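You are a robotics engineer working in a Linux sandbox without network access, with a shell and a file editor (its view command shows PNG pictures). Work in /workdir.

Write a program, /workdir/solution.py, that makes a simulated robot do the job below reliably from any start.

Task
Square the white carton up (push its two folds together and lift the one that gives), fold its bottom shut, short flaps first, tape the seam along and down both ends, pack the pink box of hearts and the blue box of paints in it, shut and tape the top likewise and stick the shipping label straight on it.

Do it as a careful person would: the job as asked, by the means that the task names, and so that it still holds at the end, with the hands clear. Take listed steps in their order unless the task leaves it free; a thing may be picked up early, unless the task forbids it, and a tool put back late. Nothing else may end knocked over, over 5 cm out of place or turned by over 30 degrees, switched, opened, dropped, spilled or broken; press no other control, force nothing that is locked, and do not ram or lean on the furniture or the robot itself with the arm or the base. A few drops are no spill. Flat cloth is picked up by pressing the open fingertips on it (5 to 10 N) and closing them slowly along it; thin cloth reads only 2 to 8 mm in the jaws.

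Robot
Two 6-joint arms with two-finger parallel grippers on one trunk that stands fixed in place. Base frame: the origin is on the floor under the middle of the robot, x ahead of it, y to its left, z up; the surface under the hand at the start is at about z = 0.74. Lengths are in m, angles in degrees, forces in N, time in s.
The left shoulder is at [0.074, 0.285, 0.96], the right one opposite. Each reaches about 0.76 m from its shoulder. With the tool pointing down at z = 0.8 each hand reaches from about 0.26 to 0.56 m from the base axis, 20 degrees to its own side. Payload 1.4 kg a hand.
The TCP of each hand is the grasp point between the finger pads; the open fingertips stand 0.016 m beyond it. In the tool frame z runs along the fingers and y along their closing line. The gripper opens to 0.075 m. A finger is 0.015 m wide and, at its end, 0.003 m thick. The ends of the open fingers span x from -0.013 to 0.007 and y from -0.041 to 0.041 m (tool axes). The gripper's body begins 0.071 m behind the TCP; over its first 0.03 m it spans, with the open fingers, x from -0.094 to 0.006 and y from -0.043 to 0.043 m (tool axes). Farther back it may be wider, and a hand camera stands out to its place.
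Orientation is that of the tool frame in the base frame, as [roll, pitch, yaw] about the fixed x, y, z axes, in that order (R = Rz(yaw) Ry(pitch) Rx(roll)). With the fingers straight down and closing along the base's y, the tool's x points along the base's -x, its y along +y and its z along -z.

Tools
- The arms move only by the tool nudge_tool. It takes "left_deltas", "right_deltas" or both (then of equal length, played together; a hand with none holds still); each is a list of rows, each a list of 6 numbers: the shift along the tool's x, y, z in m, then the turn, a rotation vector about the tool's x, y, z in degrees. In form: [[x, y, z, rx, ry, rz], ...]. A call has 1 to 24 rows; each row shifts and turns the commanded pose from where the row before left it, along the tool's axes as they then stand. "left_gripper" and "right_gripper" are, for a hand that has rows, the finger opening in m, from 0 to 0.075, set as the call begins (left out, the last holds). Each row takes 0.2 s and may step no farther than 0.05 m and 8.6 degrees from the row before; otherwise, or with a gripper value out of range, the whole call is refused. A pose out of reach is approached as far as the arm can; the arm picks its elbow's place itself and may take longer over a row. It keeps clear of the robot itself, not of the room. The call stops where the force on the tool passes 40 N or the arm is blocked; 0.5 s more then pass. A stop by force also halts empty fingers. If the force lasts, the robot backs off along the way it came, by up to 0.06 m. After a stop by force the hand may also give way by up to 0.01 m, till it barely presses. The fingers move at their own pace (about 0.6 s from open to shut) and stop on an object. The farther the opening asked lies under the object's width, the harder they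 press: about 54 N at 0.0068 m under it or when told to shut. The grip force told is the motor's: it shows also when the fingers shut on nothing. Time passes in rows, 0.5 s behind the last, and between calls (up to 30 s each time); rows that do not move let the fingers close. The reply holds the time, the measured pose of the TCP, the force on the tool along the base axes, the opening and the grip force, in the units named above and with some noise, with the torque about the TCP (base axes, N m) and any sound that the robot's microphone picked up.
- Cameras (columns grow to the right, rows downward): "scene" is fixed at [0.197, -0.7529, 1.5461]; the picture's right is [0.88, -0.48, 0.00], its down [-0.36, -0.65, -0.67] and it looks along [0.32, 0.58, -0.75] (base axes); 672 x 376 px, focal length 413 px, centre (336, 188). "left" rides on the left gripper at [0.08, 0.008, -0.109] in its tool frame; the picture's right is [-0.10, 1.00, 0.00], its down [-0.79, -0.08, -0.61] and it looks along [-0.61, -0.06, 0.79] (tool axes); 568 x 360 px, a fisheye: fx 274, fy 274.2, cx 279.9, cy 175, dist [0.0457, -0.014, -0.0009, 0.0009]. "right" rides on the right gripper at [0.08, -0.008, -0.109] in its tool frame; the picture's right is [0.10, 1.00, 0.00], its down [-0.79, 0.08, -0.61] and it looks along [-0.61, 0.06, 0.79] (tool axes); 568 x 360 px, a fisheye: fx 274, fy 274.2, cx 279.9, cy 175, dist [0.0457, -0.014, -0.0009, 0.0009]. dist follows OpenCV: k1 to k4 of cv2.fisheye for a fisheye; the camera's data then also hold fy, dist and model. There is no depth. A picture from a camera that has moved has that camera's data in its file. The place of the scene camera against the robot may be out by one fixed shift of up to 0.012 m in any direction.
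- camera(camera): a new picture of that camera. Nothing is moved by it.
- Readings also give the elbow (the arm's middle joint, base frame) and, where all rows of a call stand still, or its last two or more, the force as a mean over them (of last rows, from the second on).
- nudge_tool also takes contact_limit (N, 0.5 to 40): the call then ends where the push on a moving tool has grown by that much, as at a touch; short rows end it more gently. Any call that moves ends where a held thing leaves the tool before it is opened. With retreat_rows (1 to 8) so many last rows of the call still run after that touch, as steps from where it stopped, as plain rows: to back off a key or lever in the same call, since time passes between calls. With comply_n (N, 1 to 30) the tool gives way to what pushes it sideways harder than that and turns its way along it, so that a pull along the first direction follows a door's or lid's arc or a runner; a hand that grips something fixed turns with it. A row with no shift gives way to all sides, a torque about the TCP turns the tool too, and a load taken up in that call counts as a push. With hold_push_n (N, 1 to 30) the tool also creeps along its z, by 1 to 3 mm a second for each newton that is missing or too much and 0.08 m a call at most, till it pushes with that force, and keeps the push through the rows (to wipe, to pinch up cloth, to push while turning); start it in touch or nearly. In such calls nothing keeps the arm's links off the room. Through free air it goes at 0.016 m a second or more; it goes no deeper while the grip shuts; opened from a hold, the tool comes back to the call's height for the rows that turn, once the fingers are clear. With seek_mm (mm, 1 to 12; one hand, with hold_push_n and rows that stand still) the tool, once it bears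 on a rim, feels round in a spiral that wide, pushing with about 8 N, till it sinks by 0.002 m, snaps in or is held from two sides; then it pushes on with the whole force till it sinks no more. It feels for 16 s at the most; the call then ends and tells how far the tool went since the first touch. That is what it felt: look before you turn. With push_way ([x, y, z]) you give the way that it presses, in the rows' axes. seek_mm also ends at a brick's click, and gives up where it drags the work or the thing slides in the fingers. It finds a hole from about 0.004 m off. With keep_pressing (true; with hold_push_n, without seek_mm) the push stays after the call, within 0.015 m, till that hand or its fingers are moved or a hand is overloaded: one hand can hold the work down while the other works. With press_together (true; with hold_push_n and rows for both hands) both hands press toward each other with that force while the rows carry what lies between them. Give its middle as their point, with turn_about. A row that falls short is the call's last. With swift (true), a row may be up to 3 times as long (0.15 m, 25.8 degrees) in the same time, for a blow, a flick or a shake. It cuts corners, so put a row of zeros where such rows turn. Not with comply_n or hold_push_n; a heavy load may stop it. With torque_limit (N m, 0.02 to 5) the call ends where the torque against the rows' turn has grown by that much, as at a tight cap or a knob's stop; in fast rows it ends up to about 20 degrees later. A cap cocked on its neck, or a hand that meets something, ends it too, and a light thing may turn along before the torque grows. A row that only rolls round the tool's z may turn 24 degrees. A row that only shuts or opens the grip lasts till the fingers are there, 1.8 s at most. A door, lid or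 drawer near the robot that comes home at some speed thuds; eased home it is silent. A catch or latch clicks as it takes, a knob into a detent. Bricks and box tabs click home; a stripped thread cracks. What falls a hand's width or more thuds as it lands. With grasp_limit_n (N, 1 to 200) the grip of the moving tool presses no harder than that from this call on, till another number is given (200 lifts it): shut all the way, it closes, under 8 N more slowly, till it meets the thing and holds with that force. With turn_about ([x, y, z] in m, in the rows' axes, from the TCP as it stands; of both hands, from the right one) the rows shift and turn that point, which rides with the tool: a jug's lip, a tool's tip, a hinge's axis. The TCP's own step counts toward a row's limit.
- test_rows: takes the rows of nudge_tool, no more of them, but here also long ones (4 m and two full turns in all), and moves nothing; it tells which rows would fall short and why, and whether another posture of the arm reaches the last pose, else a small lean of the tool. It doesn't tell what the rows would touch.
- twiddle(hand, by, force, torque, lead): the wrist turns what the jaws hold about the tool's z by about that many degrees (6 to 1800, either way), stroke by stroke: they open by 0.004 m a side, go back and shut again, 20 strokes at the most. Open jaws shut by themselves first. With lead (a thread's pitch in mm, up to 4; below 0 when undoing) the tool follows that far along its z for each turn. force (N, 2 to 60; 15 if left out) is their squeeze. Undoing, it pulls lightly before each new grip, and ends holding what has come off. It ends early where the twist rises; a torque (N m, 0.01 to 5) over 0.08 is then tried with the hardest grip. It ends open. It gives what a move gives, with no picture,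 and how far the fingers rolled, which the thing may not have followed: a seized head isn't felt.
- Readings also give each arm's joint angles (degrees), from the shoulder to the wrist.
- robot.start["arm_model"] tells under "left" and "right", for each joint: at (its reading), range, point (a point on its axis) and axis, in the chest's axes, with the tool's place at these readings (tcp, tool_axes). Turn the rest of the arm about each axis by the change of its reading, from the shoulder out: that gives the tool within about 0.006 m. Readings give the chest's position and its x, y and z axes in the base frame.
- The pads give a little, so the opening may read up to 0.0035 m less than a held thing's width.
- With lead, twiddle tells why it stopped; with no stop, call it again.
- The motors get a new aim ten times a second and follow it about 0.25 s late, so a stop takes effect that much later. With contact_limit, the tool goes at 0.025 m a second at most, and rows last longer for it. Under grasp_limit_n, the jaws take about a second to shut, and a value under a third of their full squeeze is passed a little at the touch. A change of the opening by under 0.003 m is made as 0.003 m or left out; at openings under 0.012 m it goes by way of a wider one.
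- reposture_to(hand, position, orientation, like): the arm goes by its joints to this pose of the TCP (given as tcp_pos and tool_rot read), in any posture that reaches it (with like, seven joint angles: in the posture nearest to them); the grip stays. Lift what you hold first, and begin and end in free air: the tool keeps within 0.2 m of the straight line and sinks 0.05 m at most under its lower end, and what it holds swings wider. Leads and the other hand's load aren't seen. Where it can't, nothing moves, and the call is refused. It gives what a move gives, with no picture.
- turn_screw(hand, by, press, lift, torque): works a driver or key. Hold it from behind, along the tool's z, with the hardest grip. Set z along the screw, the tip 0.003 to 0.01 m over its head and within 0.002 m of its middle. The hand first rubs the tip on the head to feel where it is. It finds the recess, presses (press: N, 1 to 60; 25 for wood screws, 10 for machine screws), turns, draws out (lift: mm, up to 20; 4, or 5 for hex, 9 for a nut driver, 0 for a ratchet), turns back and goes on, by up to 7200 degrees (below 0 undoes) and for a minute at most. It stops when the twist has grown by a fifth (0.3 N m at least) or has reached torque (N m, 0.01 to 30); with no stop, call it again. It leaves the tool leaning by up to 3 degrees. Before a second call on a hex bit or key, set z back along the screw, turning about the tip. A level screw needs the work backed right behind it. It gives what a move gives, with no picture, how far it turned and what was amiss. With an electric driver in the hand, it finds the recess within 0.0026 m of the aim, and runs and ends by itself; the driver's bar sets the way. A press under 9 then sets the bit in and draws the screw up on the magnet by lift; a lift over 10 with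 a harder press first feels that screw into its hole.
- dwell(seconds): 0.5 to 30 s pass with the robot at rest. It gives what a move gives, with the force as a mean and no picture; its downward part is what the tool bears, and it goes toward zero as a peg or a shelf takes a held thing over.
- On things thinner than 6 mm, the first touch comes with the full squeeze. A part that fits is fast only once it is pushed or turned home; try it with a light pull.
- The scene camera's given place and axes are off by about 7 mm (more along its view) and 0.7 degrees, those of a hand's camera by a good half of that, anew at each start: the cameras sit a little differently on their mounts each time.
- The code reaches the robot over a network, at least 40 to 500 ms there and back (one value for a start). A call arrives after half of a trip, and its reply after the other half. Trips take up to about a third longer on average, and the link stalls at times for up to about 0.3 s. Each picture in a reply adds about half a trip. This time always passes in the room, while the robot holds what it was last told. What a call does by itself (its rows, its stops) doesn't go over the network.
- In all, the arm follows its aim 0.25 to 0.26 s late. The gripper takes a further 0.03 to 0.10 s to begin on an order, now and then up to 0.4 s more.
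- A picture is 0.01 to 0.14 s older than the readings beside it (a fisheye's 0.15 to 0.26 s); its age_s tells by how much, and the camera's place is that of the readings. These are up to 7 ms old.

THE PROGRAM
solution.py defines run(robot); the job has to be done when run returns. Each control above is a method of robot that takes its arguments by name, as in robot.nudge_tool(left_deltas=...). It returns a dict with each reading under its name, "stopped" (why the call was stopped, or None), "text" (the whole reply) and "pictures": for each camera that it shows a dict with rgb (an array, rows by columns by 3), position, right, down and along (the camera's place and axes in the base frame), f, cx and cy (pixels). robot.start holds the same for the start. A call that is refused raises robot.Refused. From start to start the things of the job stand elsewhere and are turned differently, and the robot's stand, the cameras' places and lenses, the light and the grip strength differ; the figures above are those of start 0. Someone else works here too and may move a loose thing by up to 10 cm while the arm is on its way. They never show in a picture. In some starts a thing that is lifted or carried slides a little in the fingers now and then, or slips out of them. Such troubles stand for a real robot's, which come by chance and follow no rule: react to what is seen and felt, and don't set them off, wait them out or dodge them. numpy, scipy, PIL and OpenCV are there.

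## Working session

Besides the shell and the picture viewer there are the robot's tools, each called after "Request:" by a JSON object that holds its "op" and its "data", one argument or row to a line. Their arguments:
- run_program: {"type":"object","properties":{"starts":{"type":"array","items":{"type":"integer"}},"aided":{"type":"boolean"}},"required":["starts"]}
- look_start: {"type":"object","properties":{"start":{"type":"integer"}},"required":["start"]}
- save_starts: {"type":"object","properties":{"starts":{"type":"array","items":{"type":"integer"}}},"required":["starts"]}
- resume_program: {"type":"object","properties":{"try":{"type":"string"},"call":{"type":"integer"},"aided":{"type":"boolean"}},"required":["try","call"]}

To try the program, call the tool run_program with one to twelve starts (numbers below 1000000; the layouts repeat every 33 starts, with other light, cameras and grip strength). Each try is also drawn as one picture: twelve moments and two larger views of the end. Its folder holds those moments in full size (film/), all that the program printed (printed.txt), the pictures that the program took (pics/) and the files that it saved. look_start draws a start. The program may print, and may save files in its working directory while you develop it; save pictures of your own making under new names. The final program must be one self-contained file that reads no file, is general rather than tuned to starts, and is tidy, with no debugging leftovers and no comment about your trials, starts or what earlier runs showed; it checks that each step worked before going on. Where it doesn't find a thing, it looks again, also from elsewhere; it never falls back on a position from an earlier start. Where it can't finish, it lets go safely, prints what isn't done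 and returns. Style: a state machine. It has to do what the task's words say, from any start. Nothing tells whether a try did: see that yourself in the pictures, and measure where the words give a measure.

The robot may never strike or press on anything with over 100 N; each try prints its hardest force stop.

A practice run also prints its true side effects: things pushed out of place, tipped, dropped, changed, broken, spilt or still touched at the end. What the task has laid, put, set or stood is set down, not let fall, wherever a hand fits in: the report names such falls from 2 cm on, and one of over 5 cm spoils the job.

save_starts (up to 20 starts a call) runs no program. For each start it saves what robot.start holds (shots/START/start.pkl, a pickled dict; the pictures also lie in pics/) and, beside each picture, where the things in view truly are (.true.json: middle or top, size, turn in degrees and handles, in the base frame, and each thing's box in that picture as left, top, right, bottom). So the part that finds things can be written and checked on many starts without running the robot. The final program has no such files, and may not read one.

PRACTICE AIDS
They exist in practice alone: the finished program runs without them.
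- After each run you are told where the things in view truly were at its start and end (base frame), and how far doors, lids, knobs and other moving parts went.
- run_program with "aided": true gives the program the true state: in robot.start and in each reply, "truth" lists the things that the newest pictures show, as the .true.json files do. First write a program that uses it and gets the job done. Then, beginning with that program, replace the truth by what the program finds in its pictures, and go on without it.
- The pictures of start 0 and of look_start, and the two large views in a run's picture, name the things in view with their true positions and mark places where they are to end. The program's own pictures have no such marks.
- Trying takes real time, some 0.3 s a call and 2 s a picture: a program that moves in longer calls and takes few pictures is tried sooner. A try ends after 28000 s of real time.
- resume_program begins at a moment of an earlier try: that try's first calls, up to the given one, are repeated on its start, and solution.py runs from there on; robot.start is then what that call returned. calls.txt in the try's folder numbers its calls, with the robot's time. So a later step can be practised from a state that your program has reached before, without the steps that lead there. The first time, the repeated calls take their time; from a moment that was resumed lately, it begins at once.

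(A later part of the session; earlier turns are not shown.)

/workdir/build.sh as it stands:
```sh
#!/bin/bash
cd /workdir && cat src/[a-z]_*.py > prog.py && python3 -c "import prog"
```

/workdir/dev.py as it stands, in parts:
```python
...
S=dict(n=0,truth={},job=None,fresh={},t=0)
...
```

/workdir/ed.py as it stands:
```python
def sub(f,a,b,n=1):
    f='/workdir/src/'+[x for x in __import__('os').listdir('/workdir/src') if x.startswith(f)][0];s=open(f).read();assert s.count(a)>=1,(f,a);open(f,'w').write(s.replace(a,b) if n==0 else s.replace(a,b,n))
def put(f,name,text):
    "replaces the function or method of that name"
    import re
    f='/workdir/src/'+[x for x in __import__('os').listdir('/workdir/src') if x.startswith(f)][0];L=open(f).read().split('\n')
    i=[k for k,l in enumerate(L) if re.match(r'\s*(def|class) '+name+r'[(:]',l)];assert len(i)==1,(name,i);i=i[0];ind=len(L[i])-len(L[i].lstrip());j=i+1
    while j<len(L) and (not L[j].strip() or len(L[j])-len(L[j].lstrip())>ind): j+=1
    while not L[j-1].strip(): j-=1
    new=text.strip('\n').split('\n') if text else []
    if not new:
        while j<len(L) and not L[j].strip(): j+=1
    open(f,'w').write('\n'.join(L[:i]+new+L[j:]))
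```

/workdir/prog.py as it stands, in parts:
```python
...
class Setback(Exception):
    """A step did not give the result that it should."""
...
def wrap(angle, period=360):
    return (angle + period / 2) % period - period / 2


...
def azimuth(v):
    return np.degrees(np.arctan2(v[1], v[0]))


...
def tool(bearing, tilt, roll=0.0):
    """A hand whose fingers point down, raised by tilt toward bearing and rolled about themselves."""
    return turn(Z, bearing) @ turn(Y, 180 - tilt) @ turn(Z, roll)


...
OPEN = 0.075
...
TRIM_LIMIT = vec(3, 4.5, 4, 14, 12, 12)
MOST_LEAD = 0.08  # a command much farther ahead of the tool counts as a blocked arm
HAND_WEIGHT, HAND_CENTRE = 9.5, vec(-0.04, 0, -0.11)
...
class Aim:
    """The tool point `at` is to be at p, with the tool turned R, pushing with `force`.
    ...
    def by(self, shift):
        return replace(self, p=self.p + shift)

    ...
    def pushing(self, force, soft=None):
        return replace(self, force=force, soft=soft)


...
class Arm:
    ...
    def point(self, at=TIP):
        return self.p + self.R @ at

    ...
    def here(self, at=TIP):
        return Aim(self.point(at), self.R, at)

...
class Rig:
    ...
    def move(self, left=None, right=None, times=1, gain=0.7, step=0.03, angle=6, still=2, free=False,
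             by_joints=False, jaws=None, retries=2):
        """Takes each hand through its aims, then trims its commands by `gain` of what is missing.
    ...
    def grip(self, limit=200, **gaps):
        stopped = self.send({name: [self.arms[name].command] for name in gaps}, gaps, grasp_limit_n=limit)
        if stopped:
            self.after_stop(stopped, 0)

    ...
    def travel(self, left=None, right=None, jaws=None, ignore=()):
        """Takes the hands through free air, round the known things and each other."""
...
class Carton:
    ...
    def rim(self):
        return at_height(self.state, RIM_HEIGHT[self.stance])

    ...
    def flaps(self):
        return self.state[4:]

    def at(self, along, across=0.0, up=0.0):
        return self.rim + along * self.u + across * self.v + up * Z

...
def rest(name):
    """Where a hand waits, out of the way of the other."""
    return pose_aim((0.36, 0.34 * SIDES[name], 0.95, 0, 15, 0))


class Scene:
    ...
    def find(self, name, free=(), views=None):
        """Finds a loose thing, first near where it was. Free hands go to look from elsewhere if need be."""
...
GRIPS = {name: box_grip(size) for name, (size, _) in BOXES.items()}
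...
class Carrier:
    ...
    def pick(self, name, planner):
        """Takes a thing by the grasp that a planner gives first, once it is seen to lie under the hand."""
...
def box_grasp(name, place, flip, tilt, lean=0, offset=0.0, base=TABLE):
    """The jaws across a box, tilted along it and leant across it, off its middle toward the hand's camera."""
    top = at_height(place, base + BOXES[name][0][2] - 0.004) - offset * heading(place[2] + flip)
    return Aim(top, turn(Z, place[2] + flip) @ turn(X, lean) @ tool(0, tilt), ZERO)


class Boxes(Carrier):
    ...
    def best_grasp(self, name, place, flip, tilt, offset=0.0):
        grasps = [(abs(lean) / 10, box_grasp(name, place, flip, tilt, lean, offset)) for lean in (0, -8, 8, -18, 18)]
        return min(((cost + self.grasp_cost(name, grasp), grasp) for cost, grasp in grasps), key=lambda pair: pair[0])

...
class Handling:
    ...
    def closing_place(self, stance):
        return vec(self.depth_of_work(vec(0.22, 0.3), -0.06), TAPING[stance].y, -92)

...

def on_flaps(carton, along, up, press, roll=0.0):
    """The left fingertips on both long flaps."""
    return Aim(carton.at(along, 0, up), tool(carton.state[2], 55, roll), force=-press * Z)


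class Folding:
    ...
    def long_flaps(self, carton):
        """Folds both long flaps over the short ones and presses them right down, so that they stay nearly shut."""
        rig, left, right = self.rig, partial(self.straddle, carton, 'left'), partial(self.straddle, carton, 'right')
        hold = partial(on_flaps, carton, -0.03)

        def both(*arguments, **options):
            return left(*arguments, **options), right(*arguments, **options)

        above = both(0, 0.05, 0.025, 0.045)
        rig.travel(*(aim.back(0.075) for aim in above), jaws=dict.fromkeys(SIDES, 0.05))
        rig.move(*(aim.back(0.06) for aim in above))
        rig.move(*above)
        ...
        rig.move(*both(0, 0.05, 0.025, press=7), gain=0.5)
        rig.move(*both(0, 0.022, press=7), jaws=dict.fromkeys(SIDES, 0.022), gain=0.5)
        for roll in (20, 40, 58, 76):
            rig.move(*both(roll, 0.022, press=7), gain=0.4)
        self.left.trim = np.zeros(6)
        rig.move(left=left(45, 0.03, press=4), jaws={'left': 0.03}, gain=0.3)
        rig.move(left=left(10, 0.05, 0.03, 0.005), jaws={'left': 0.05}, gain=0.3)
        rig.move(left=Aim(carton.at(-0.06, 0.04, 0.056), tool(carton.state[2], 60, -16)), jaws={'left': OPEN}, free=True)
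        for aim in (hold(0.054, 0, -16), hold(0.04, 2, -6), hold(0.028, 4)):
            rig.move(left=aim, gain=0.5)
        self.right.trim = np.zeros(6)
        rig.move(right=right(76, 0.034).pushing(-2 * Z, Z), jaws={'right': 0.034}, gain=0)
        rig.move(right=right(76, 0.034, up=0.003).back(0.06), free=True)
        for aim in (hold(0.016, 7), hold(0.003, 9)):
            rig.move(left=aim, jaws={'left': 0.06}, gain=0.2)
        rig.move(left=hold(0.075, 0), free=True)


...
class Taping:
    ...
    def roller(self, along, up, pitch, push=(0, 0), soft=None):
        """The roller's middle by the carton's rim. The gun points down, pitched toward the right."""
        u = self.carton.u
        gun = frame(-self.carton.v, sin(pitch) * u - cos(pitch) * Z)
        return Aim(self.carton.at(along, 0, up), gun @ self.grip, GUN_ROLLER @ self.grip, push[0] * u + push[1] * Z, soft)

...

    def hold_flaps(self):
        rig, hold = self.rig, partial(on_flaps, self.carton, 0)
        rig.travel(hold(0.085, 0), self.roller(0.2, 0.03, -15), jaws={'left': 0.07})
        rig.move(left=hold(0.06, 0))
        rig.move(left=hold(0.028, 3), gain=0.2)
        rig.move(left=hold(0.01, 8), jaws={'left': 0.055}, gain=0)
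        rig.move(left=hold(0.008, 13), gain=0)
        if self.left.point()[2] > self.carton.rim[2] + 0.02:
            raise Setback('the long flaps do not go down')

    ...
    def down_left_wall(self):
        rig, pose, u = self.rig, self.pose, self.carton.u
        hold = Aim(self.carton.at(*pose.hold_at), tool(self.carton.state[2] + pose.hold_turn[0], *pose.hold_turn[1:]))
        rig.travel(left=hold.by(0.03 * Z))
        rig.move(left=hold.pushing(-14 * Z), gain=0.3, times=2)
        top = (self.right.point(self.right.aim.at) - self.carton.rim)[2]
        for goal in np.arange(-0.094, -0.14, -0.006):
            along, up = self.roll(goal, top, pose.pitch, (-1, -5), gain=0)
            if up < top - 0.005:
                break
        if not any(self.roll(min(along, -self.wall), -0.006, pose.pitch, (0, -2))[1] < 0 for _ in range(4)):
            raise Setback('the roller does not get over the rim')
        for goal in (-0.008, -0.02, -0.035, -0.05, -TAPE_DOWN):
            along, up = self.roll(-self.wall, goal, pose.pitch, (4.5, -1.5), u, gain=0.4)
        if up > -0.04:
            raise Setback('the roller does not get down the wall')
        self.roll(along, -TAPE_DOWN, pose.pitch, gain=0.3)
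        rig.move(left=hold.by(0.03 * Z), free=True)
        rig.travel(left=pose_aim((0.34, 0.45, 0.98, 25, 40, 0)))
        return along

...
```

```bash
cd /workdir && W=200 ./lg 335 600 | sed 's/ BW=9[0-9]//; s/Bb=90 //; s/Fb=90 //; s/Lb=90 Rb=90 //'; cat runs/$(ls runs | tail -1)/printed.txt
```

```text
== #335 0s pack
#336 606s pack:2068 r e[-3 -1 -2] 1d F[0 0 0] R3 g60 |446 28 792 y-89 t90
#337 pick:1375 l e[-3 -2 -1] 1d F[0 1 0] R1 g75 |446 28 792 y-89 t90
   fit red sl s0.90 [362,407,109] +- [0.6,0.7,1.0]
#340 go:1360 l e[0 0 0] 0d F[0 0 0] R1 g75 |446 28 792 y-89 t90
#341 go:1360 l e[-1 0 -1] 0d F[0 0 1] R2 g75 |446 28 792 y-89 t90
#342 go:1360 l e[-4 0 -1] 1d F[1 0 1] R2 g75 |446 28 792 y-89 t90
#343 pick:1383 l e[-2 0 0] 1d F[1 0 1] R2 g55 |446 28 792 y-89 t90
#344 go:1360 l e[-2 0 0] 1d F[1 0 0] R4 g55 |446 28 792 y-89 t90
#345 pack:1464 l e[-1 -2 -4] 1d F[0 0 1] R5 g55 |446 28 792 y-89 t90
#346 go:1360 l e[0 1 -4] 1d F[0 0 2] R2 g55 |446 28 792 y-89 t90
#347 go:1360 l e[1 -2 3] 1d F[0 0 0] R1 g55 |446 28 792 y-89 t90
#348 go:1360 l e[0 -1 2] 0d F[0 1 0] R1 g55 |446 28 792 y-89 t90
#349 go:1360 l e[0 -1 2] 0d F[0 1 -1] R2 g55 |446 28 792 y-89 t90
#350 go:1360 l e[2 -3 4] 1d F[0 1 -2] R1 g55 |446 28 792 y-89 t90
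#351 go:1360 l e[2 -3 2] 1d F[0 1 -1] R2 g55 |446 28 792 y-89 t90
#352 let_go:1398 l e[2 -3 2] 1d F[0 1 -1] R2 g71 |446 28 792 y-89 t90
#353 go:1360 l e[2 -2 -3] 0d F[0 0 2] R4 g71 |446 28 792 y-89 t90
#355 pick:1375 l e[-2 -1 1] 0d F[0 0 0] R1 g75 |446 28 792 y-89 t90
   fit blue sl s1.00 [463,358,108] +- [0.5,0.7,0.7]
#358 go:1360 l e[0 0 4] 0d F[0 0 -2] R2 g75 |446 28 792 y-89 t90
#359 go:1360 l e[0 0 -2] 0d F[0 0 0] R2 g75 |446 28 792 y-89 t90
#360 go:1360 l e[-2 0 -4] 1d F[0 0 1] R3 g75 |446 28 792 y-89 t90
#361 pick:1383 l e[-1 0 -4] 0d F[0 0 0] R3 g48 |446 28 792 y-89 t90
#362 go:1360 l e[-2 1 -2] 1d F[0 0 0] R2 g48 |446 28 792 y-89 t90
#365 pack:1464 l e[-1 2 3] 0d F[0 0 -1] R1 g48 |446 28 792 y-89 t90
#366 go:1360 l e[0 1 1] 0d F[0 0 0] R1 g48 |446 28 792 y-89 t90
#367 go:1360 l e[0 -2 2] 1d F[0 0 -1] R2 g48 |446 28 792 y-89 t90
#368 go:1360 l e[1 -1 0] 0d F[0 0 -1] R1 g48 |446 28 792 y-89 t90
#369 go:1360 l e[-1 0 -3] 0d F[0 0 0] R4 g48 |446 28 792 y-89 t90
#370 go:1360 l e[0 0 2] 0d F[0 0 -1] R1 g48 |446 28 792 y-89 t90
#371 go:1360 l e[-2 2 1] 0d F[0 0 -1] R3 g48 |446 28 792 y-89 t90
#372 let_go:1398 l e[-4 4 1] 1d F[0 0 -1] R4 g63 |445 28 792 y-89 t90
#373 go:1360 l e[-1 3 -2] 1d F[0 -1 1] R2 g63 |445 28 792 y-89 t90
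== #373 690s place_carton
#375 hover:1782 l e[1 1 1] 0d F[0 0 -1] R2 g60 r e[-2 0 -2] 1d F[0 0 1] R4 g60 |445 28 792 y-89 t90
   fit card slr s0.76 [382,22,-90,90,2,-9,0,2] +- [0.3,0.7,0.2,0.7]
#380 tumble:1699 r e[0 -4 -1] 1d F[1 3 -1] R2 g0 |445 28 792 y-89 t90
#381 tumble:1699 l e[-2 -1 -3] 0d F[-1 2 1] R2 g0 |445 28 792 y-89 t90
#382 tumble:1700 l e[-1 0 -2] 1d F[-1 1 0] R3 g0 r e[1 -1 0] 1d F[0 1 0] R4 g0 |445 28 792 y-89 t90
#383 tumble:1700 l e[-1 0 0] 0d F[-2 1 0] R2 g0 r e[0 1 1] 1d F[0 -1 0] R2 g0 |445 28 792 y-89 t90
#384 tumble:1702 l e[-1 2 1] 0d F[0 -5 0] R6 g0 r e[-3 0 1] 1d F[-1 2 -1] R6 g0 |445 30 793 y-90 t90
#385 tumble:1702 l e[0 2 1] 0d F[-1 -8 0] R10 g0 r e[-2 1 2] 1d F[0 6 0] R8 g0 |445 29 792 y-90 t90
#386 tumble:1709 l e[-2 1 -4] 1d F[1 -8 1] R6 g0 r e[-3 0 -6] 1d F[0 6 1] R6 g0 |441 29 794 y-89 t86
#387 tumble:1711 l e[-3 0 -3] 1d F[-1 -6 1] R9 g0 r e[-3 1 -8] 2d F[0 5 3] R4 g0 |493 -88 795 y-92 t87
#388 tumble:1713 l e[-3 0 -2] 1d F[0 -7 1] R8 g0 r e[-3 1 -6] 2d F[0 6 3] R5 g0 |493 -89 795 y-92 t87
#389 tumble:1713 l e[-4 0 10] 2d F[0 -8 -1] R11 g0 r e[-1 1 9] 2d F[1 8 -1] R9 g0 |494 -88 792 y-91 t90
#390 tumble:1714 l e[-3 -1 -4] 1d F[0 1 0] R4 g0 r e[-3 2 2] 0d F[0 -1 0] R4 g0 |494 -88 792 y-91 t90
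#391 tumble:1715 l e[0 -2 1] 0d F[0 1 0] R3 g0 r e[-1 1 2] 1d F[0 0 0] R3 g0 |494 -88 792 y-91 t90
== #391 725s place_carton
#392 hover:1782 r e[-1 0 0] 1d F[1 0 -1] R1 g60 |494 -88 792 y-91 t90
#393 hover:1782 l e[-1 3 0] 0d F[0 -1 -1] R4 g60 |494 -88 792 y-91 t90
   fit card slr s0.72 [429,-92,-92,91,2,-6,1,2] +- [0.4,0.7,0.2,0.7]
== #396 736s fold_short_flaps
#397 hover:1782 l e[0 0 1] 1d F[0 0 -1] R2 g60 r e[0 2 0] 0d F[0 0 0] R3 g60 |494 -88 792 y-91 t90
#398 short_flaps:1790 r e[-1 0 -1] 1d F[0 0 0] R1 g60 |494 -88 792 y-91 t90
#399 short_flaps:1790 r e[1 0 0] 0d F[0 0 0] R4 g60 |494 -88 792 y-91 t90
#400 short_flaps:1791 r e[2 -1 1] 1d F[0 0 0] R2 g3 |498 -89 792 y-93 t90
#401 short_flaps:1792 r e[2 -1 0] 1d F[0 0 -3] R1 g3 |498 -89 792 y-93 t90
#402 push_flap:1766 l e[-2 0 0] 1d F[1 0 0] R2 g60 |498 -89 792 y-93 t90
#403 push_flap:1768 l e[-5 3 1] 1d F[1 -4 -5] R7 g60 r e[1 0 0] 1d F[0 3 -3] R3 g3 Lt=38 |498 -90 792 y-93 t90
#404 push_flap:1768 l e[-4 3 -3] 1d F[1 -2 -5] R5 g60 r e[2 0 0] 0d F[0 1 -3] R1 g3 Lt=86 |498 -90 792 y-93 t90
#405 push_flap:1768 l e[-2 3 16] 0d F[3 -2 -12] R14 g60 L54/5 r e[2 -1 0] 0d F[0 0 -2] R1 g3 Lt=103 |498 -90 792 y-93 t90
#406 push_flap:1770 l e[0 -1 -2] 1d F[0 0 0] R1 g60 r e[1 0 0] 0d F[0 0 -3] R2 g3 Lt=54 |498 -90 792 y-93 t90
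#407 short_flaps:1795 l e[1 3 1] 1d F[1 -1 -1] R2 g0 Lt=54 |498 -90 792 y-93 t90
#408 short_flaps:1796 l e[-2 0 1] 0d F[0 0 -1] R4 g0 Lt=54 |498 -90 792 y-93 t90
#409 short_flaps:1797 r e[-4 -1 -2] 1d F[0 0 0] R2 g61 Lt=54 |498 -90 792 y-93 t90
#410 push_flap:1766 r e[-3 0 -1] 1d F[1 0 -1] R3 g61 Lt=54 |498 -90 792 y-93 t90
#411 push_flap:1768 l e[-2 0 -1] 0d F[0 -3 -1] R6 g0 r e[-1 1 1] 0d F[1 3 -4] R6 g61 Lt=54 Rt=40 |498 -88 792 y-93 t90
#412 push_flap:1768 l e[-1 0 0] 0d F[0 -1 -1] R2 g0 r e[-1 1 -2] 1d F[1 1 -4] R5 g61 Lt=54 Rt=81 |498 -88 792 y-93 t90
#413 push_flap:1768 l e[0 1 0] 0d F[1 -1 -1] R3 g0 r e[0 1 10] 0d F[4 -2 -10] R16 g60 L42/3 Lt=54 Rt=103 |498 -89 792 y-93 t90
#414 push_flap:1770 l e[-1 0 0] 0d F[0 0 0] R1 g0 r e[-2 0 1] 1d F[1 0 -2] R1 g61 Lt=54 Rt=54 |498 -89 792 y-93 t90
#415 short_flaps:1799 l e[0 1 -1] 1d F[0 0 0] R2 g0 r e[-3 1 -1] 0d F[1 0 -1] R3 g61 Lt=54 Rt=54 |498 -89 792 y-93 t90
   fit card slr s0.75 [433,-90,-94,89,54,61,-2,5] +- [0.4,0.7,0.2,0.7]
== #418 769s fold_long_flaps
#420 long_flaps:1821 r e[-1 2 0] 1d F[0 -2 2] R2 g50 Rb=90 Lt=54 Rt=54 |498 -89 792 y-93 t90
#421 long_flaps:1821 l e[1 1 0] 0d F[1 -1 0] R5 g50 Rb=90 Lt=54 Rt=54 |498 -89 792 y-93 t90
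#422 long_flaps:1822 l e[0 0 4] 0d F[1 0 0] R3 g50 r e[0 0 -1] 0d F[0 0 1] R4 g50 Rb=90 Lt=54 Rt=54 |498 -89 792 y-93 t90
#423 long_flaps:1823 l e[-1 -1 2] 0d F[1 0 0] R0 g50 r e[-1 0 -1] 0d F[-1 -1 1] R3 g50 Rb=90 Lt=54 Rt=54 |498 -89 792 y-93 t90
#424 long_flaps:1824 l e[1 -1 4] 2d F[0 0 -5] R4 g50 r e[-4 1 1] 1d F[1 0 -3] R6 g50 Rb=90 Lt=102 Rt=102 |498 -88 792 y-93 t90
#425 long_flaps:1825 l e[2 -2 5] 2d F[-1 1 -9] R8 g50 L58/6 r e[-4 1 -1] 1d F[2 0 -7] R10 g50 Rb=90 Lt=103 Rt=103 |498 -88 792 y-93 t90
#426 long_flaps:1826 l e[2 -3 5] 1d F[-1 1 -9] R9 g22 L54/6 r e[1 0 0] 1d F[1 -1 -6] R8 g22 Rb=90 Bt=6 Lt=103 Rt=103 |498 -89 792 y-93 t90
#427 long_flaps:1828 l e[-2 -3 3] 2d F[1 0 -10] R9 g23 L55/6 r e[1 1 -1] 1d F[1 -1 -7] R10 g22 Rb=90 Bt=10 Ft=12 Lt=103 Rt=103 |498 -88 792 y-93 t90
#428 long_flaps:1828 l e[2 1 3] 1d F[0 0 -10] R8 g22 L61/6 r e[1 3 -3] 1d F[1 -2 -7] R10 g22 Rb=90 Bt=24 Ft=26 Lt=103 Rt=103 |500 -83 792 y-91 t90
#429 long_flaps:1828 l e[0 1 3] 1d F[1 -1 -10] R10 g22 L65/7 r e[1 3 -3] 2d F[1 -3 -6] R10 g22 Rb=90 Bt=38 Ft=40 Lt=102 Rt=100 |500 -83 792 y-91 t90
#430 long_flaps:1828 l e[-1 0 3] 0d F[2 -2 -10] R10 g22 L83/7 r e[2 4 -1] 4d F[0 -6 -5] R11 g22 Rb=90 Bt=49 Ft=54 Lt=99 Rt=98 |500 -83 792 y-91 t90
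#431 long_flaps:1830 l e[3 2 1] 1d F[-1 0 -4] R4 g29 Rb=90 Bt=50 Ft=24 Lt=102 Rt=98 |500 -83 792 y-91 t90
#432 long_flaps:1831 l e[0 -3 9] 1d F[0 0 -2] R5 g49 Rb=90 Bt=50 Ft=24 Lt=86 Rt=98 |500 -83 792 y-91 t90
#433 long_flaps:1832 l e[-3 2 -8] 1d F[0 0 0] R2 g75 Rb=90 Bt=50 Ft=24 Lt=86 Rt=98 |501 -83 792 y-91 t90
#434 long_flaps:1834 l e[20 8 0] 4d F[-3 -2 -1] R6 g75 Rb=90 Bt=50 Ft=27 Lt=86 Rt=98 |501 -83 792 y-91 t90
#435 long_flaps:1834 l e[14 4 8] 3d F[-2 -3 -4] R7 g75 Rb=90 Bt=50 Ft=33 Lt=87 Rt=98 |500 -83 792 y-91 t90
#436 long_flaps:1834 l e[7 -2 17] 3d F[-1 -5 -10] R11 g75 L61/3 Rb=90 Bt=51 Ft=39 Lt=87 Rt=98 |501 -83 792 y-91 t90
#437 long_flaps:1836 r e[3 4 -1] 2d F[-1 -1 -5] R7 g34 Rb=90 Bt=50 Ft=40 Lt=87 Rt=96 |500 -83 792 y-91 t90
#438 long_flaps:1837 r e[-3 2 2] 0d F[0 -1 0] R3 g34 Rb=90 Bt=50 Ft=40 Lt=87 Rt=88 |493 -94 792 y-92 t90
#439 long_flaps:1839 l e[-1 -12 20] 4d F[-1 -2 -13] R14 g60 L91/7 Rb=90 Bt=63 Ft=54 Lt=88 Rt=88 |493 -94 792 y-92 t90
#440 long_flaps:1839 l e[-1 -13 16] 4d F[-1 -1 -13] R13 g60 L95/7 Rb=90 Bt=81 Ft=75 Lt=89 Rt=89 |493 -94 792 y-92 t90
#441 long_flaps:1840 l e[1 2 -6] 1d F[0 0 0] R2 g60 Rb=90 Bt=39 Ft=36 Lt=87 Rt=87 |492 -93 792 y-91 t90
   fit card slr s0.77 [430,-98,-92,91,89,90,36,40] +- [0.4,0.7,0.3,0.7]
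#445 822s fold_long_flaps:2032 l e[0 1 2] 0d F[0 0 -1] R1 g60 Bt=39 Ft=36 Lt=87 Rt=87 |492 -93 792 y-91 t90
== #445 822s take_gun
#447 pick:1375 r e[0 1 1] 0d F[0 0 0] R4 g60 Bt=39 Lt=87 Rt=87 |492 -93 792 y-91 t90
   fit red sr s0.92 [389,-599,62] +- [0.6,0.9,0.4]
#450 go:1360 r e[-2 3 -2] 0d F[-1 0 0] R1 g60 Lb=90 Bt=39 Lt=87 Rt=87 |492 -93 792 y-91 t90
#451 go:1360 r e[1 -1 1] 0d F[0 0 0] R4 g60 Lb=90 Bt=39 Lt=87 Rt=87 |492 -93 792 y-91 t90
#452 go:1360 r e[-4 3 -2] 1d F[0 0 0] R2 g60 Lb=90 Bt=39 Lt=87 Rt=87 |492 -93 792 y-91 t90
#453 pick:1383 r e[-3 3 -2] 1d F[0 0 0] R2 g22 Lb=90 Bt=39 Lt=87 Rt=87 |492 -93 792 y-91 t90
#454 go:1360 r e[-2 3 0] 0d F[0 0 0] R4 g22 Lb=90 Bt=39 Lt=87 Rt=87 |492 -93 792 y-91 t90
== #454 838s tape
#456 hold_flaps:1881 l e[-3 3 -2] 0d F[0 0 -1] R4 g70 r e[-2 2 2] 0d F[-3 -1 3] R4 g22 L40/8 Lb=90 Bt=39 Ft=36 Lt=87 Rt=87 |492 -93 792 y-91 t90
#457 hold_flaps:1882 l e[-1 2 -1] 0d F[0 -1 0] R2 g70 Lb=90 Bt=39 Ft=36 Lt=87 Rt=87 |492 -93 792 y-91 t90
#458 hold_flaps:1883 l e[3 -3 9] 1d F[0 -1 -4] R6 g70 L44/3 Lb=90 Bt=59 Ft=48 Lt=88 Rt=88 |492 -93 792 y-91 t90
#459 hold_flaps:1884 l e[7 -5 11] 3d F[-1 0 -9] R12 g55 L87/7 Lb=90 Bt=81 Ft=72 Lt=89 Rt=89 |492 -93 792 y-91 t90
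#460 hold_flaps:1885 l e[14 -11 25] 6d F[0 0 1] R3 g55 L107/10 Lb=90 Bt=76 Ft=57 Lt=88 Rt=89 |492 -93 792 y-91 t90 >> ['stopped in row 3 (left hand): the arm was blocked (hand on something outsi
!! SETBACK  stopped in row 3 (left hand): the arm was blocked (hand on something outside); the commanded pose is now the measured one line 505
opped in row 3 (left hand): the arm was blocked (hand on something outside); the commanded pose is now the measured one
```

```bash
cd /workdir && python3 - <<'E'
from ed import *
put('j','on_flaps','''
def on_flaps(carton, up, press=0.0, roll=0.0, tilt=45):
    """The left fingertips on both long flaps."""
    return Aim(carton.at(-0.024, 0, up), tool(carton.state[2], tilt, roll), force=-press * Z)


def press_flaps(rig, carton):
    """The left fingertips, which straddle both long flaps, press them shut."""
    for up, press, gap in ((0.02, 6, 0.06), (0.008, 9, 0.044)):
        rig.move(left=on_flaps(carton, up, press), jaws={'left': gap}, gain=0)
    rig.move(left=on_flaps(carton, 0.005).pushing(-14 * Z, Z), gain=0, times=2)
    if rig.left.point()[2] > carton.rim[2] + 0.02:
        raise Setback('the long flaps do not go down')
''')
sub('j',"hold = partial(on_flaps, carton, -0.03)","hold = partial(on_flaps, carton)")
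sub('j',"(hold(0.054, 0, -16), hold(0.04, 2, -6), hold(0.028, 4))","(hold(0.054, 0, -16, 55), hold(0.04, 2, -6, 50), hold(0.028, 4))")
sub('j','''        for aim in (hold(0.016, 7), hold(0.003, 9)):
            rig.move(left=aim, jaws={'left': 0.06}, gain=0.2)
        rig.move(left=hold(0.075, 0), free=True)''','''        self.left.trim *= 0.5
        press_flaps(rig, carton)
        rig.move(left=hold(0.03), jaws={'left': OPEN}, free=True)
        rig.move(left=hold(0.08), free=True)''')
put('j','hold_flaps','''
    def hold_flaps(self):
        rig, hold = self.rig, partial(on_flaps, self.carton)
        rig.travel(hold(0.09), self.roller(0.2, 0.03, -15), jaws={'left': OPEN})
        rig.move(left=hold(0.066), times=2)
        rig.move(left=hold(0.03, 3), gain=0.2)
        press_flaps(rig, self.carton)
''')
sub('j',"rig.move(left=hold.pushing(-14 * Z), gain=0.3, times=2)","rig.move(left=hold.pushing(-6 * Z), gain=0.3)\n        rig.move(left=hold.pushing(-14 * Z, Z), gain=0.3)")
sub('b','MOST_LEAD = 0.08','MOST_LEAD = 0.084')
sub('i',"TAPING[stance].y, -92)","TAPING[stance].y + 0.008, -91)")
E
./build.sh && ./rs 077_start9 418 "stop='label'"
```

```text
(no output)
```

Request:
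{"op": "resume_program", "data": {
  "try": "077_start9",
  "call": 418,
  "aided": true
}}

```text
start 9: the program ran to its end; ended at 780 s after 6 calls; force stops 1, the hardest at 49 N; side effects: ro carton back top is still touched; picture: runs/078_start9/film.png
truly, at the start (base frame, m): pink box of hearts middle [0.503, 0.27, 0.76], turned 41.0 degrees; white carton inside top [0.473, -0.012, 0.813], turned -112.0 degrees; blue box of paints middle [0.37, 0.251, 0.757], turned -12.0 degrees; shipping label middle [0.655, 0.244, 0.815], turned -65.0 degrees; white carton back bottom flap middle [0.381, -0.126, 0.751], turned to 0.0 degrees (shut 90.0, open 0.0); white carton right bottom flap middle [0.374, -0.155, 0.744], turned to -0.0 degrees (shut 90.0, open 0.0); white carton front bottom flap middle [0.434, 0.004, 0.742], turned to 0.0 degrees (shut 90.0, open 0.0); white carton left bottom flap middle [0.449, 0.03, 0.748], turned to 0.0 degrees (shut 90.0, open 0.0); white carton back wall middle [0.461, -0.158, 0.751], turned to 178.0 degrees (shut 90.0, open 0.0); white carton right wall middle [0.45, -0.187, 0.744], turned to 2.0 degrees (shut 90.0, open 0.0); white carton left wall middle [0.526, -0.001, 0.748], turned to 2.0 degrees (shut 90.0, open 0.0); white carton back top flap middle [0.541, -0.191, 0.751], turned to 0.0 degrees (shut 90.0, open 0.0); white carton right top flap middle [0.526, -0.217, 0.744], turned to -0.0 degrees (shut 90.0, open 0.0); white carton front top flap middle [0.594, -0.061, 0.742], turned to 0.0 degrees (shut 90.0, open 0.0); white carton left top flap middle [0.602, -0.032, 0.748], turned to 0.0 degrees (shut 90.0, open 0.0); label feeder middle [0.685, 0.258, 0.777], turned -65.0 degrees
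truly, at the end (base frame, m): white carton middle [0.328, 0.114, 0.805], turned -90.0 degrees; pink box of hearts middle [0.26, 0.11, 0.756], turned 2.0 degrees; white carton inside top [0.274, 0.114, 0.74], turned -90.0 degrees; blue box of paints middle [0.494, 0.343, 0.757], turned -169.0 degrees; shipping label middle [0.655, 0.244, 0.815], turned -65.0 degrees; white carton left wall middle [0.259, 0.214, 0.782], turned to 88.4 degrees (shut 90.0, open 0.0); white carton left bottom flap middle [0.275, 0.178, 0.738], turned to 89.7 degrees (shut 90.0, open 0.0); white carton left top flap middle [0.233, 0.215, 0.86], turned to -1.4 degrees (shut 90.0, open 0.0); white carton right top flap middle [0.234, 0.01, 0.86], turned to -1.3 degrees (shut 90.0, open 0.0); white carton front bottom flap middle [0.31, 0.114, 0.745], turned to 89.9 degrees (shut 90.0, open 0.0); white carton right wall middle [0.26, 0.01, 0.782], turned to 88.4 degrees (shut 90.0, open 0.0); white carton back bottom flap middle [0.241, 0.11, 0.722], turned to 89.0 degrees (shut 90.0, open 0.0); white carton front top flap middle [0.283, 0.114, 0.874], turned to 35.2 degrees (shut 90.0, open 0.0); white carton back wall middle [0.191, 0.11, 0.76], turned to 91.6 degrees (shut 90.0, open 0.0); white carton right bottom flap middle [0.274, 0.046, 0.737], turned to 89.7 degrees (shut 90.0, open 0.0); white carton back top flap middle [0.166, 0.11, 0.842], turned to 2.5 degrees (shut 90.0, open 0.0)
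truly, parts that move: white carton back bottom flap turns from 90 (shut) to 0 (open) degrees: 0 at the start, 0 to 89 on the way, 89 at the end; white carton right bottom flap turns from 90 (shut) to 0 (open) degrees: -0 at the start, -0 to 89.8 on the way, 89.7 at the end; white carton front bottom flap turns from 90 (shut) to 0 (open) degrees: 0 at the start, 0 to 90.2 on the way, 89.9 at the end; white carton left bottom flap turns from 90 (shut) to 0 (open) degrees: 0 at the start, 0 to 89.8 on the way, 89.7 at the end; white carton back wall turns from 90 (shut) to 0 (open) degrees: 178 at the start, 91.6 to 178 on the way, 91.6 at the end; white carton right wall turns from 90 (shut) to 0 (open) degrees: 2 at the start, 2 to 88.4 on the way, 88.4 at the end; white carton left wall turns from 90 (shut) to 0 (open) degrees: 2 at the start, 2 to 88.4 on the way, 88.4 at the end; white carton back top flap turns from 90 (shut) to 0 (open) degrees: 0 at the start, 0 to 8.6 on the way, 2.5 at the end
on the tool passed its limit at 49 N (the readings are from after the stop); the commanded pose is now the measured one
```

```bash
cd /workdir && cat > lt <<'E'
#!/bin/bash
# log without the bottom flaps
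W=230 ./lg "$@" | sed 's/ BW=9[0-9]//; s/ [BFLR]b=\(90\|89\)//g; s/ t90//; s/ [BFLR]t=90//g; s/roll:[0-9]* //; s/go:[0-9]* //' | grep -v "^ *fit \(red\|blue\)"
E
chmod +x lt; ./lt 430 600; cat runs/$(ls runs | tail -1)/printed.txt
```

```text
on the tool passed its limit at 49 N (the readings are from after the stop); the commanded pose is now the measured one
```

```bash
cd /workdir && ./rs 076_start9 335 "stop='label'"
```

```text
(no output)
```

Request:
{"op": "resume_program", "data": {
  "try": "076_start9",
  "call": 335,
  "aided": true
}}

```text
start 9: the program ran to its end; ended at 621 s after 9 calls; force stops 0; side effects: pink box of hearts was let fall 3 cm into its place; picture: runs/079_start9/film.png
truly, at the start (base frame, m): pink box of hearts middle [0.503, 0.27, 0.76], turned 41.0 degrees; white carton inside top [0.473, -0.012, 0.813], turned -112.0 degrees; blue box of paints middle [0.37, 0.251, 0.757], turned -12.0 degrees; shipping label middle [0.655, 0.244, 0.815], turned -65.0 degrees; white carton back bottom flap middle [0.381, -0.126, 0.751], turned to 0.0 degrees (shut 90.0, open 0.0); white carton right bottom flap middle [0.374, -0.155, 0.744], turned to -0.0 degrees (shut 90.0, open 0.0); white carton front bottom flap middle [0.434, 0.004, 0.742], turned to 0.0 degrees (shut 90.0, open 0.0); white carton left bottom flap middle [0.449, 0.03, 0.748], turned to 0.0 degrees (shut 90.0, open 0.0); white carton back wall middle [0.461, -0.158, 0.751], turned to 178.0 degrees (shut 90.0, open 0.0); white carton right wall middle [0.45, -0.187, 0.744], turned to 2.0 degrees (shut 90.0, open 0.0); white carton left wall middle [0.526, -0.001, 0.748], turned to 2.0 degrees (shut 90.0, open 0.0); white carton back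 top flap middle [0.541, -0.191, 0.751], turned to 0.0 degrees (shut 90.0, open 0.0); white carton right top flap middle [0.526, -0.217, 0.744], turned to -0.0 degrees (shut 90.0, open 0.0); white carton front top flap middle [0.594, -0.061, 0.742], turned to 0.0 degrees (shut 90.0, open 0.0); white carton left top flap middle [0.602, -0.032, 0.748], turned to 0.0 degrees (shut 90.0, open 0.0); label feeder middle [0.685, 0.258, 0.777], turned -65.0 degrees
truly, at the end (base frame, m): white carton middle [0.446, 0.028, 0.792], turned -89.0 degrees; pink box of hearts middle [0.35, 0.419, 0.76], turned 24.0 degrees; blue box of paints middle [0.449, 0.362, 0.757], turned -161.0 degrees; shipping label middle [0.655, 0.244, 0.815], turned -65.0 degrees; red tape gun middle [0.398, -0.538, 0.769], turned 63.0 degrees; white carton right top flap middle [0.376, -0.077, 0.875], turned to -0.0 degrees (shut 90.0, open 0.0); white carton left wall middle [0.372, 0.126, 0.793], turned to 88.4 degrees (shut 90.0, open 0.0); white carton left top flap middle [0.372, 0.126, 0.875], turned to 0.0 degrees (shut 90.0, open 0.0); white carton right wall middle [0.376, -0.077, 0.793], turned to 88.4 degrees (shut 90.0, open 0.0); white carton left bottom flap middle [0.373, 0.091, 0.746], turned to 89.8 degrees (shut 90.0, open 0.0); white carton back top flap middle [0.303, 0.021, 0.879], turned to 0.6 degrees (shut 90.0, open 0.0); white carton front top flap middle [0.446, 0.028, 0.879], turned to -0.4 degrees (shut 90.0, open 0.0); label feeder middle [0.685, 0.258, 0.777], turned -65.0 degrees; white carton back wall middle [0.302, 0.021, 0.793], turned to 91.6 degrees (shut 90.0, open 0.0); white carton back bottom flap middle [0.338, 0.022, 0.742], turned to 89.9 degrees (shut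 90.0, open 0.0)
truly, parts that move: white carton back bottom flap turns from 90 (shut) to 0 (open) degrees: 0 at the start, 0 to 89.9 on the way, 89.9 at the end; white carton right bottom flap turns from 90 (shut) to 0 (open) degrees: -0 at the start, -0 to 89.8 on the way, 89.8 at the end; white carton front bottom flap turns from 90 (shut) to 0 (open) degrees: 0 at the start, 0 to 90.2 on the way, 90.2 at the end; white carton left bottom flap turns from 90 (shut) to 0 (open) degrees: 0 at the start, 0 to 89.8 on the way, 89.8 at the end; white carton back wall turns from 90 (shut) to 0 (open) degrees: 178 at the start, 91.6 to 178 on the way, 91.6 at the end; white carton right wall turns from 90 (shut) to 0 (open) degrees: 2 at the start, 2 to 88.4 on the way, 88.4 at the end; white carton left wall turns from 90 (shut) to 0 (open) degrees: 2 at the start, 2 to 88.4 on the way, 88.4 at the end; white carton back top flap turns from 90 (shut) to 0 (open) degrees: 0 at the start, 0 to 0.6 on the way, 0.6 at the end
in after_stop
    raise Slipped(f'the {arm.name} hand lost what it held')
prog.Slipped: the left hand lost what it held
```

```bash
cd /workdir; grep "^==\|^!!" runs/$(ls runs | tail -1)/log.txt; ./lt 430 600; cat runs/$(ls runs | tail -1)/printed.txt
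```

```text
== #335 0s pack
!! SETBACK  the left hand lost what it held line 500
in after_stop
    raise Slipped(f'the {arm.name} hand lost what it held')
prog.Slipped: the left hand lost what it held
```

```bash
cd /workdir && ./lg 341 345; cat > x1.py <<'E'
from dev import *
import dev
class J(Job):
    def trial(s):
        s.rig.travel(right=rest('right'));b=s.boxes;name='pink box';home=s.scene.places[name].copy()
        for k,sq in enumerate([15,15,15,15,15,15,40,40,40,40,40,40]):
            GRIPS[name].squeeze=sq
            try:
                g,_=b.pick(name,partial(b.plan_packing,name));f=S['reply']['left_gripper_force']
                rel=b.best_grasp(name,home,0,0,0.022)[1];rel=box_grasp(name,home,0 if abs(wrap(azimuth(-g.R[:,0])-home[2]))<90 else 180,-2,0,0.022)
                b.go([g.by(0.06*Z+0.03*X),g.by(0.05*Z)],free=True)
                b.put(name,rel,home);print(k,sq,'ok',f,s.scene.places[name].round(3))
            except Slipped as e:
                print(k,sq,'slipped',S['n'],S['t']);s.rig.grip(left=OPEN);s.rig.move(left=s.left.here().by(0.04*Z),free=True);s.scene.find(name,[s.left])
def go(robot,**k): dev.go(robot,cls=J,**k)
E
M=x1 ./rs 076_start9 335 "state='trial'"
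```

```text
#341 go:1360 l e[-1 0 -1] 0d F[0 0 1] R1 g75 BW=92 Fb=90 Lb=90 Rb=90 |446 28 792 y-89 t90
#342 go:1360 l e[0 0 -1] 0d F[0 0 1] R1 g75 BW=92 Fb=90 Lb=90 Rb=90 |446 28 792 y-89 t90
#343 pick:1383 l e[0 0 -1] 0d F[0 0 1] R1 g55 BW=92 Fb=90 Lb=90 Rb=90 |446 28 792 y-89 t90
#344 go:1360 l e[-1 1 1] 0d F[0 1 -3] R3 g47 BW=92 Fb=90 Lb=90 Rb=90 |446 28 792 y-89 t90 >> ['stopped in row 4 (left hand): the held thing left the tool; the commanded pose i
!! SETBACK  the left hand lost what it held line 500
```

Request:
{"op": "resume_program", "data": {
  "try": "076_start9",
  "call": 335,
  "aided": true
}}

```text
start 9: the program ran to its end; ended at 856 s after 217 calls; force stops 0; side effects: none; picture: runs/080_start9/film.png
truly, at the start (base frame, m): pink box of hearts middle [0.503, 0.27, 0.76], turned 41.0 degrees; white carton inside top [0.473, -0.012, 0.813], turned -112.0 degrees; blue box of paints middle [0.37, 0.251, 0.757], turned -12.0 degrees; shipping label middle [0.655, 0.244, 0.815], turned -65.0 degrees; white carton back bottom flap middle [0.381, -0.126, 0.751], turned to 0.0 degrees (shut 90.0, open 0.0); white carton right bottom flap middle [0.374, -0.155, 0.744], turned to -0.0 degrees (shut 90.0, open 0.0); white carton front bottom flap middle [0.434, 0.004, 0.742], turned to 0.0 degrees (shut 90.0, open 0.0); white carton left bottom flap middle [0.449, 0.03, 0.748], turned to 0.0 degrees (shut 90.0, open 0.0); white carton back wall middle [0.461, -0.158, 0.751], turned to 178.0 degrees (shut 90.0, open 0.0); white carton right wall middle [0.45, -0.187, 0.744], turned to 2.0 degrees (shut 90.0, open 0.0); white carton left wall middle [0.526, -0.001, 0.748], turned to 2.0 degrees (shut 90.0, open 0.0);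 white carton back top flap middle [0.541, -0.191, 0.751], turned to 0.0 degrees (shut 90.0, open 0.0); white carton right top flap middle [0.526, -0.217, 0.744], turned to -0.0 degrees (shut 90.0, open 0.0); white carton front top flap middle [0.594, -0.061, 0.742], turned to 0.0 degrees (shut 90.0, open 0.0); white carton left top flap middle [0.602, -0.032, 0.748], turned to 0.0 degrees (shut 90.0, open 0.0); label feeder middle [0.685, 0.258, 0.777], turned -65.0 degrees
truly, at the end (base frame, m): white carton middle [0.446, 0.028, 0.792], turned -89.0 degrees; pink box of hearts middle [0.351, 0.409, 0.76], turned 19.0 degrees; blue box of paints middle [0.449, 0.362, 0.757], turned -161.0 degrees; shipping label middle [0.655, 0.244, 0.815], turned -65.0 degrees; red tape gun middle [0.398, -0.538, 0.769], turned 63.0 degrees; white carton right top flap middle [0.376, -0.077, 0.875], turned to -0.0 degrees (shut 90.0, open 0.0); white carton left top flap middle [0.372, 0.126, 0.875], turned to 0.0 degrees (shut 90.0, open 0.0); white carton left wall middle [0.372, 0.126, 0.793], turned to 88.4 degrees (shut 90.0, open 0.0); white carton right wall middle [0.376, -0.077, 0.793], turned to 88.4 degrees (shut 90.0, open 0.0); white carton left bottom flap middle [0.373, 0.091, 0.746], turned to 89.8 degrees (shut 90.0, open 0.0); white carton back top flap middle [0.303, 0.021, 0.879], turned to 0.6 degrees (shut 90.0, open 0.0); white carton front top flap middle [0.446, 0.028, 0.879], turned to -0.4 degrees (shut 90.0, open 0.0); label feeder middle [0.685, 0.258, 0.777], turned -65.0 degrees; white carton back wall middle [0.302, 0.021, 0.793], turned to 91.6 degrees (shut 90.0, open 0.0); white carton back bottom flap middle [0.338, 0.022, 0.742], turned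 to 89.9 degrees (shut 90.0, open 0.0)
truly, parts that move: white carton back bottom flap turns from 90 (shut) to 0 (open) degrees: 0 at the start, 0 to 89.9 on the way, 89.9 at the end; white carton right bottom flap turns from 90 (shut) to 0 (open) degrees: -0 at the start, -0 to 89.8 on the way, 89.8 at the end; white carton front bottom flap turns from 90 (shut) to 0 (open) degrees: 0 at the start, 0 to 90.2 on the way, 90.2 at the end; white carton left bottom flap turns from 90 (shut) to 0 (open) degrees: 0 at the start, 0 to 89.8 on the way, 89.8 at the end; white carton back wall turns from 90 (shut) to 0 (open) degrees: 178 at the start, 91.6 to 178 on the way, 91.6 at the end; white carton right wall turns from 90 (shut) to 0 (open) degrees: 2 at the start, 2 to 88.4 on the way, 88.4 at the end; white carton left wall turns from 90 (shut) to 0 (open) degrees: 2 at the start, 2 to 88.4 on the way, 88.4 at the end; white carton back top flap turns from 90 (shut) to 0 (open) degrees: 0 at the start, 0 to 0.6 on the way, 0.6 at the end
0 15 ok 15.2 [  0.364   0.411 109.944]
1 15 ok 14.9 [  0.364   0.408 110.282]
2 15 ok 14.9 [  0.365   0.409 109.653]
3 15 ok 15.3 [  0.364   0.408 109.588]
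4 15 ok 15.1 [  0.366   0.408 109.471]
5 15 ok 15.3 [  0.365   0.406 109.913]
6 40 ok 35.4 [  0.364   0.408 108.805]
7 40 ok 36.2 [  0.365   0.406 108.395]
8 40 ok 35.6 [  0.365   0.406 108.11 ]
9 40 ok 36.0 [  0.366   0.406 108.855]
10 40 ok 35.8 [  0.364   0.405 108.428]
11 40 ok 36.4 [  0.366   0.407 108.684]
```

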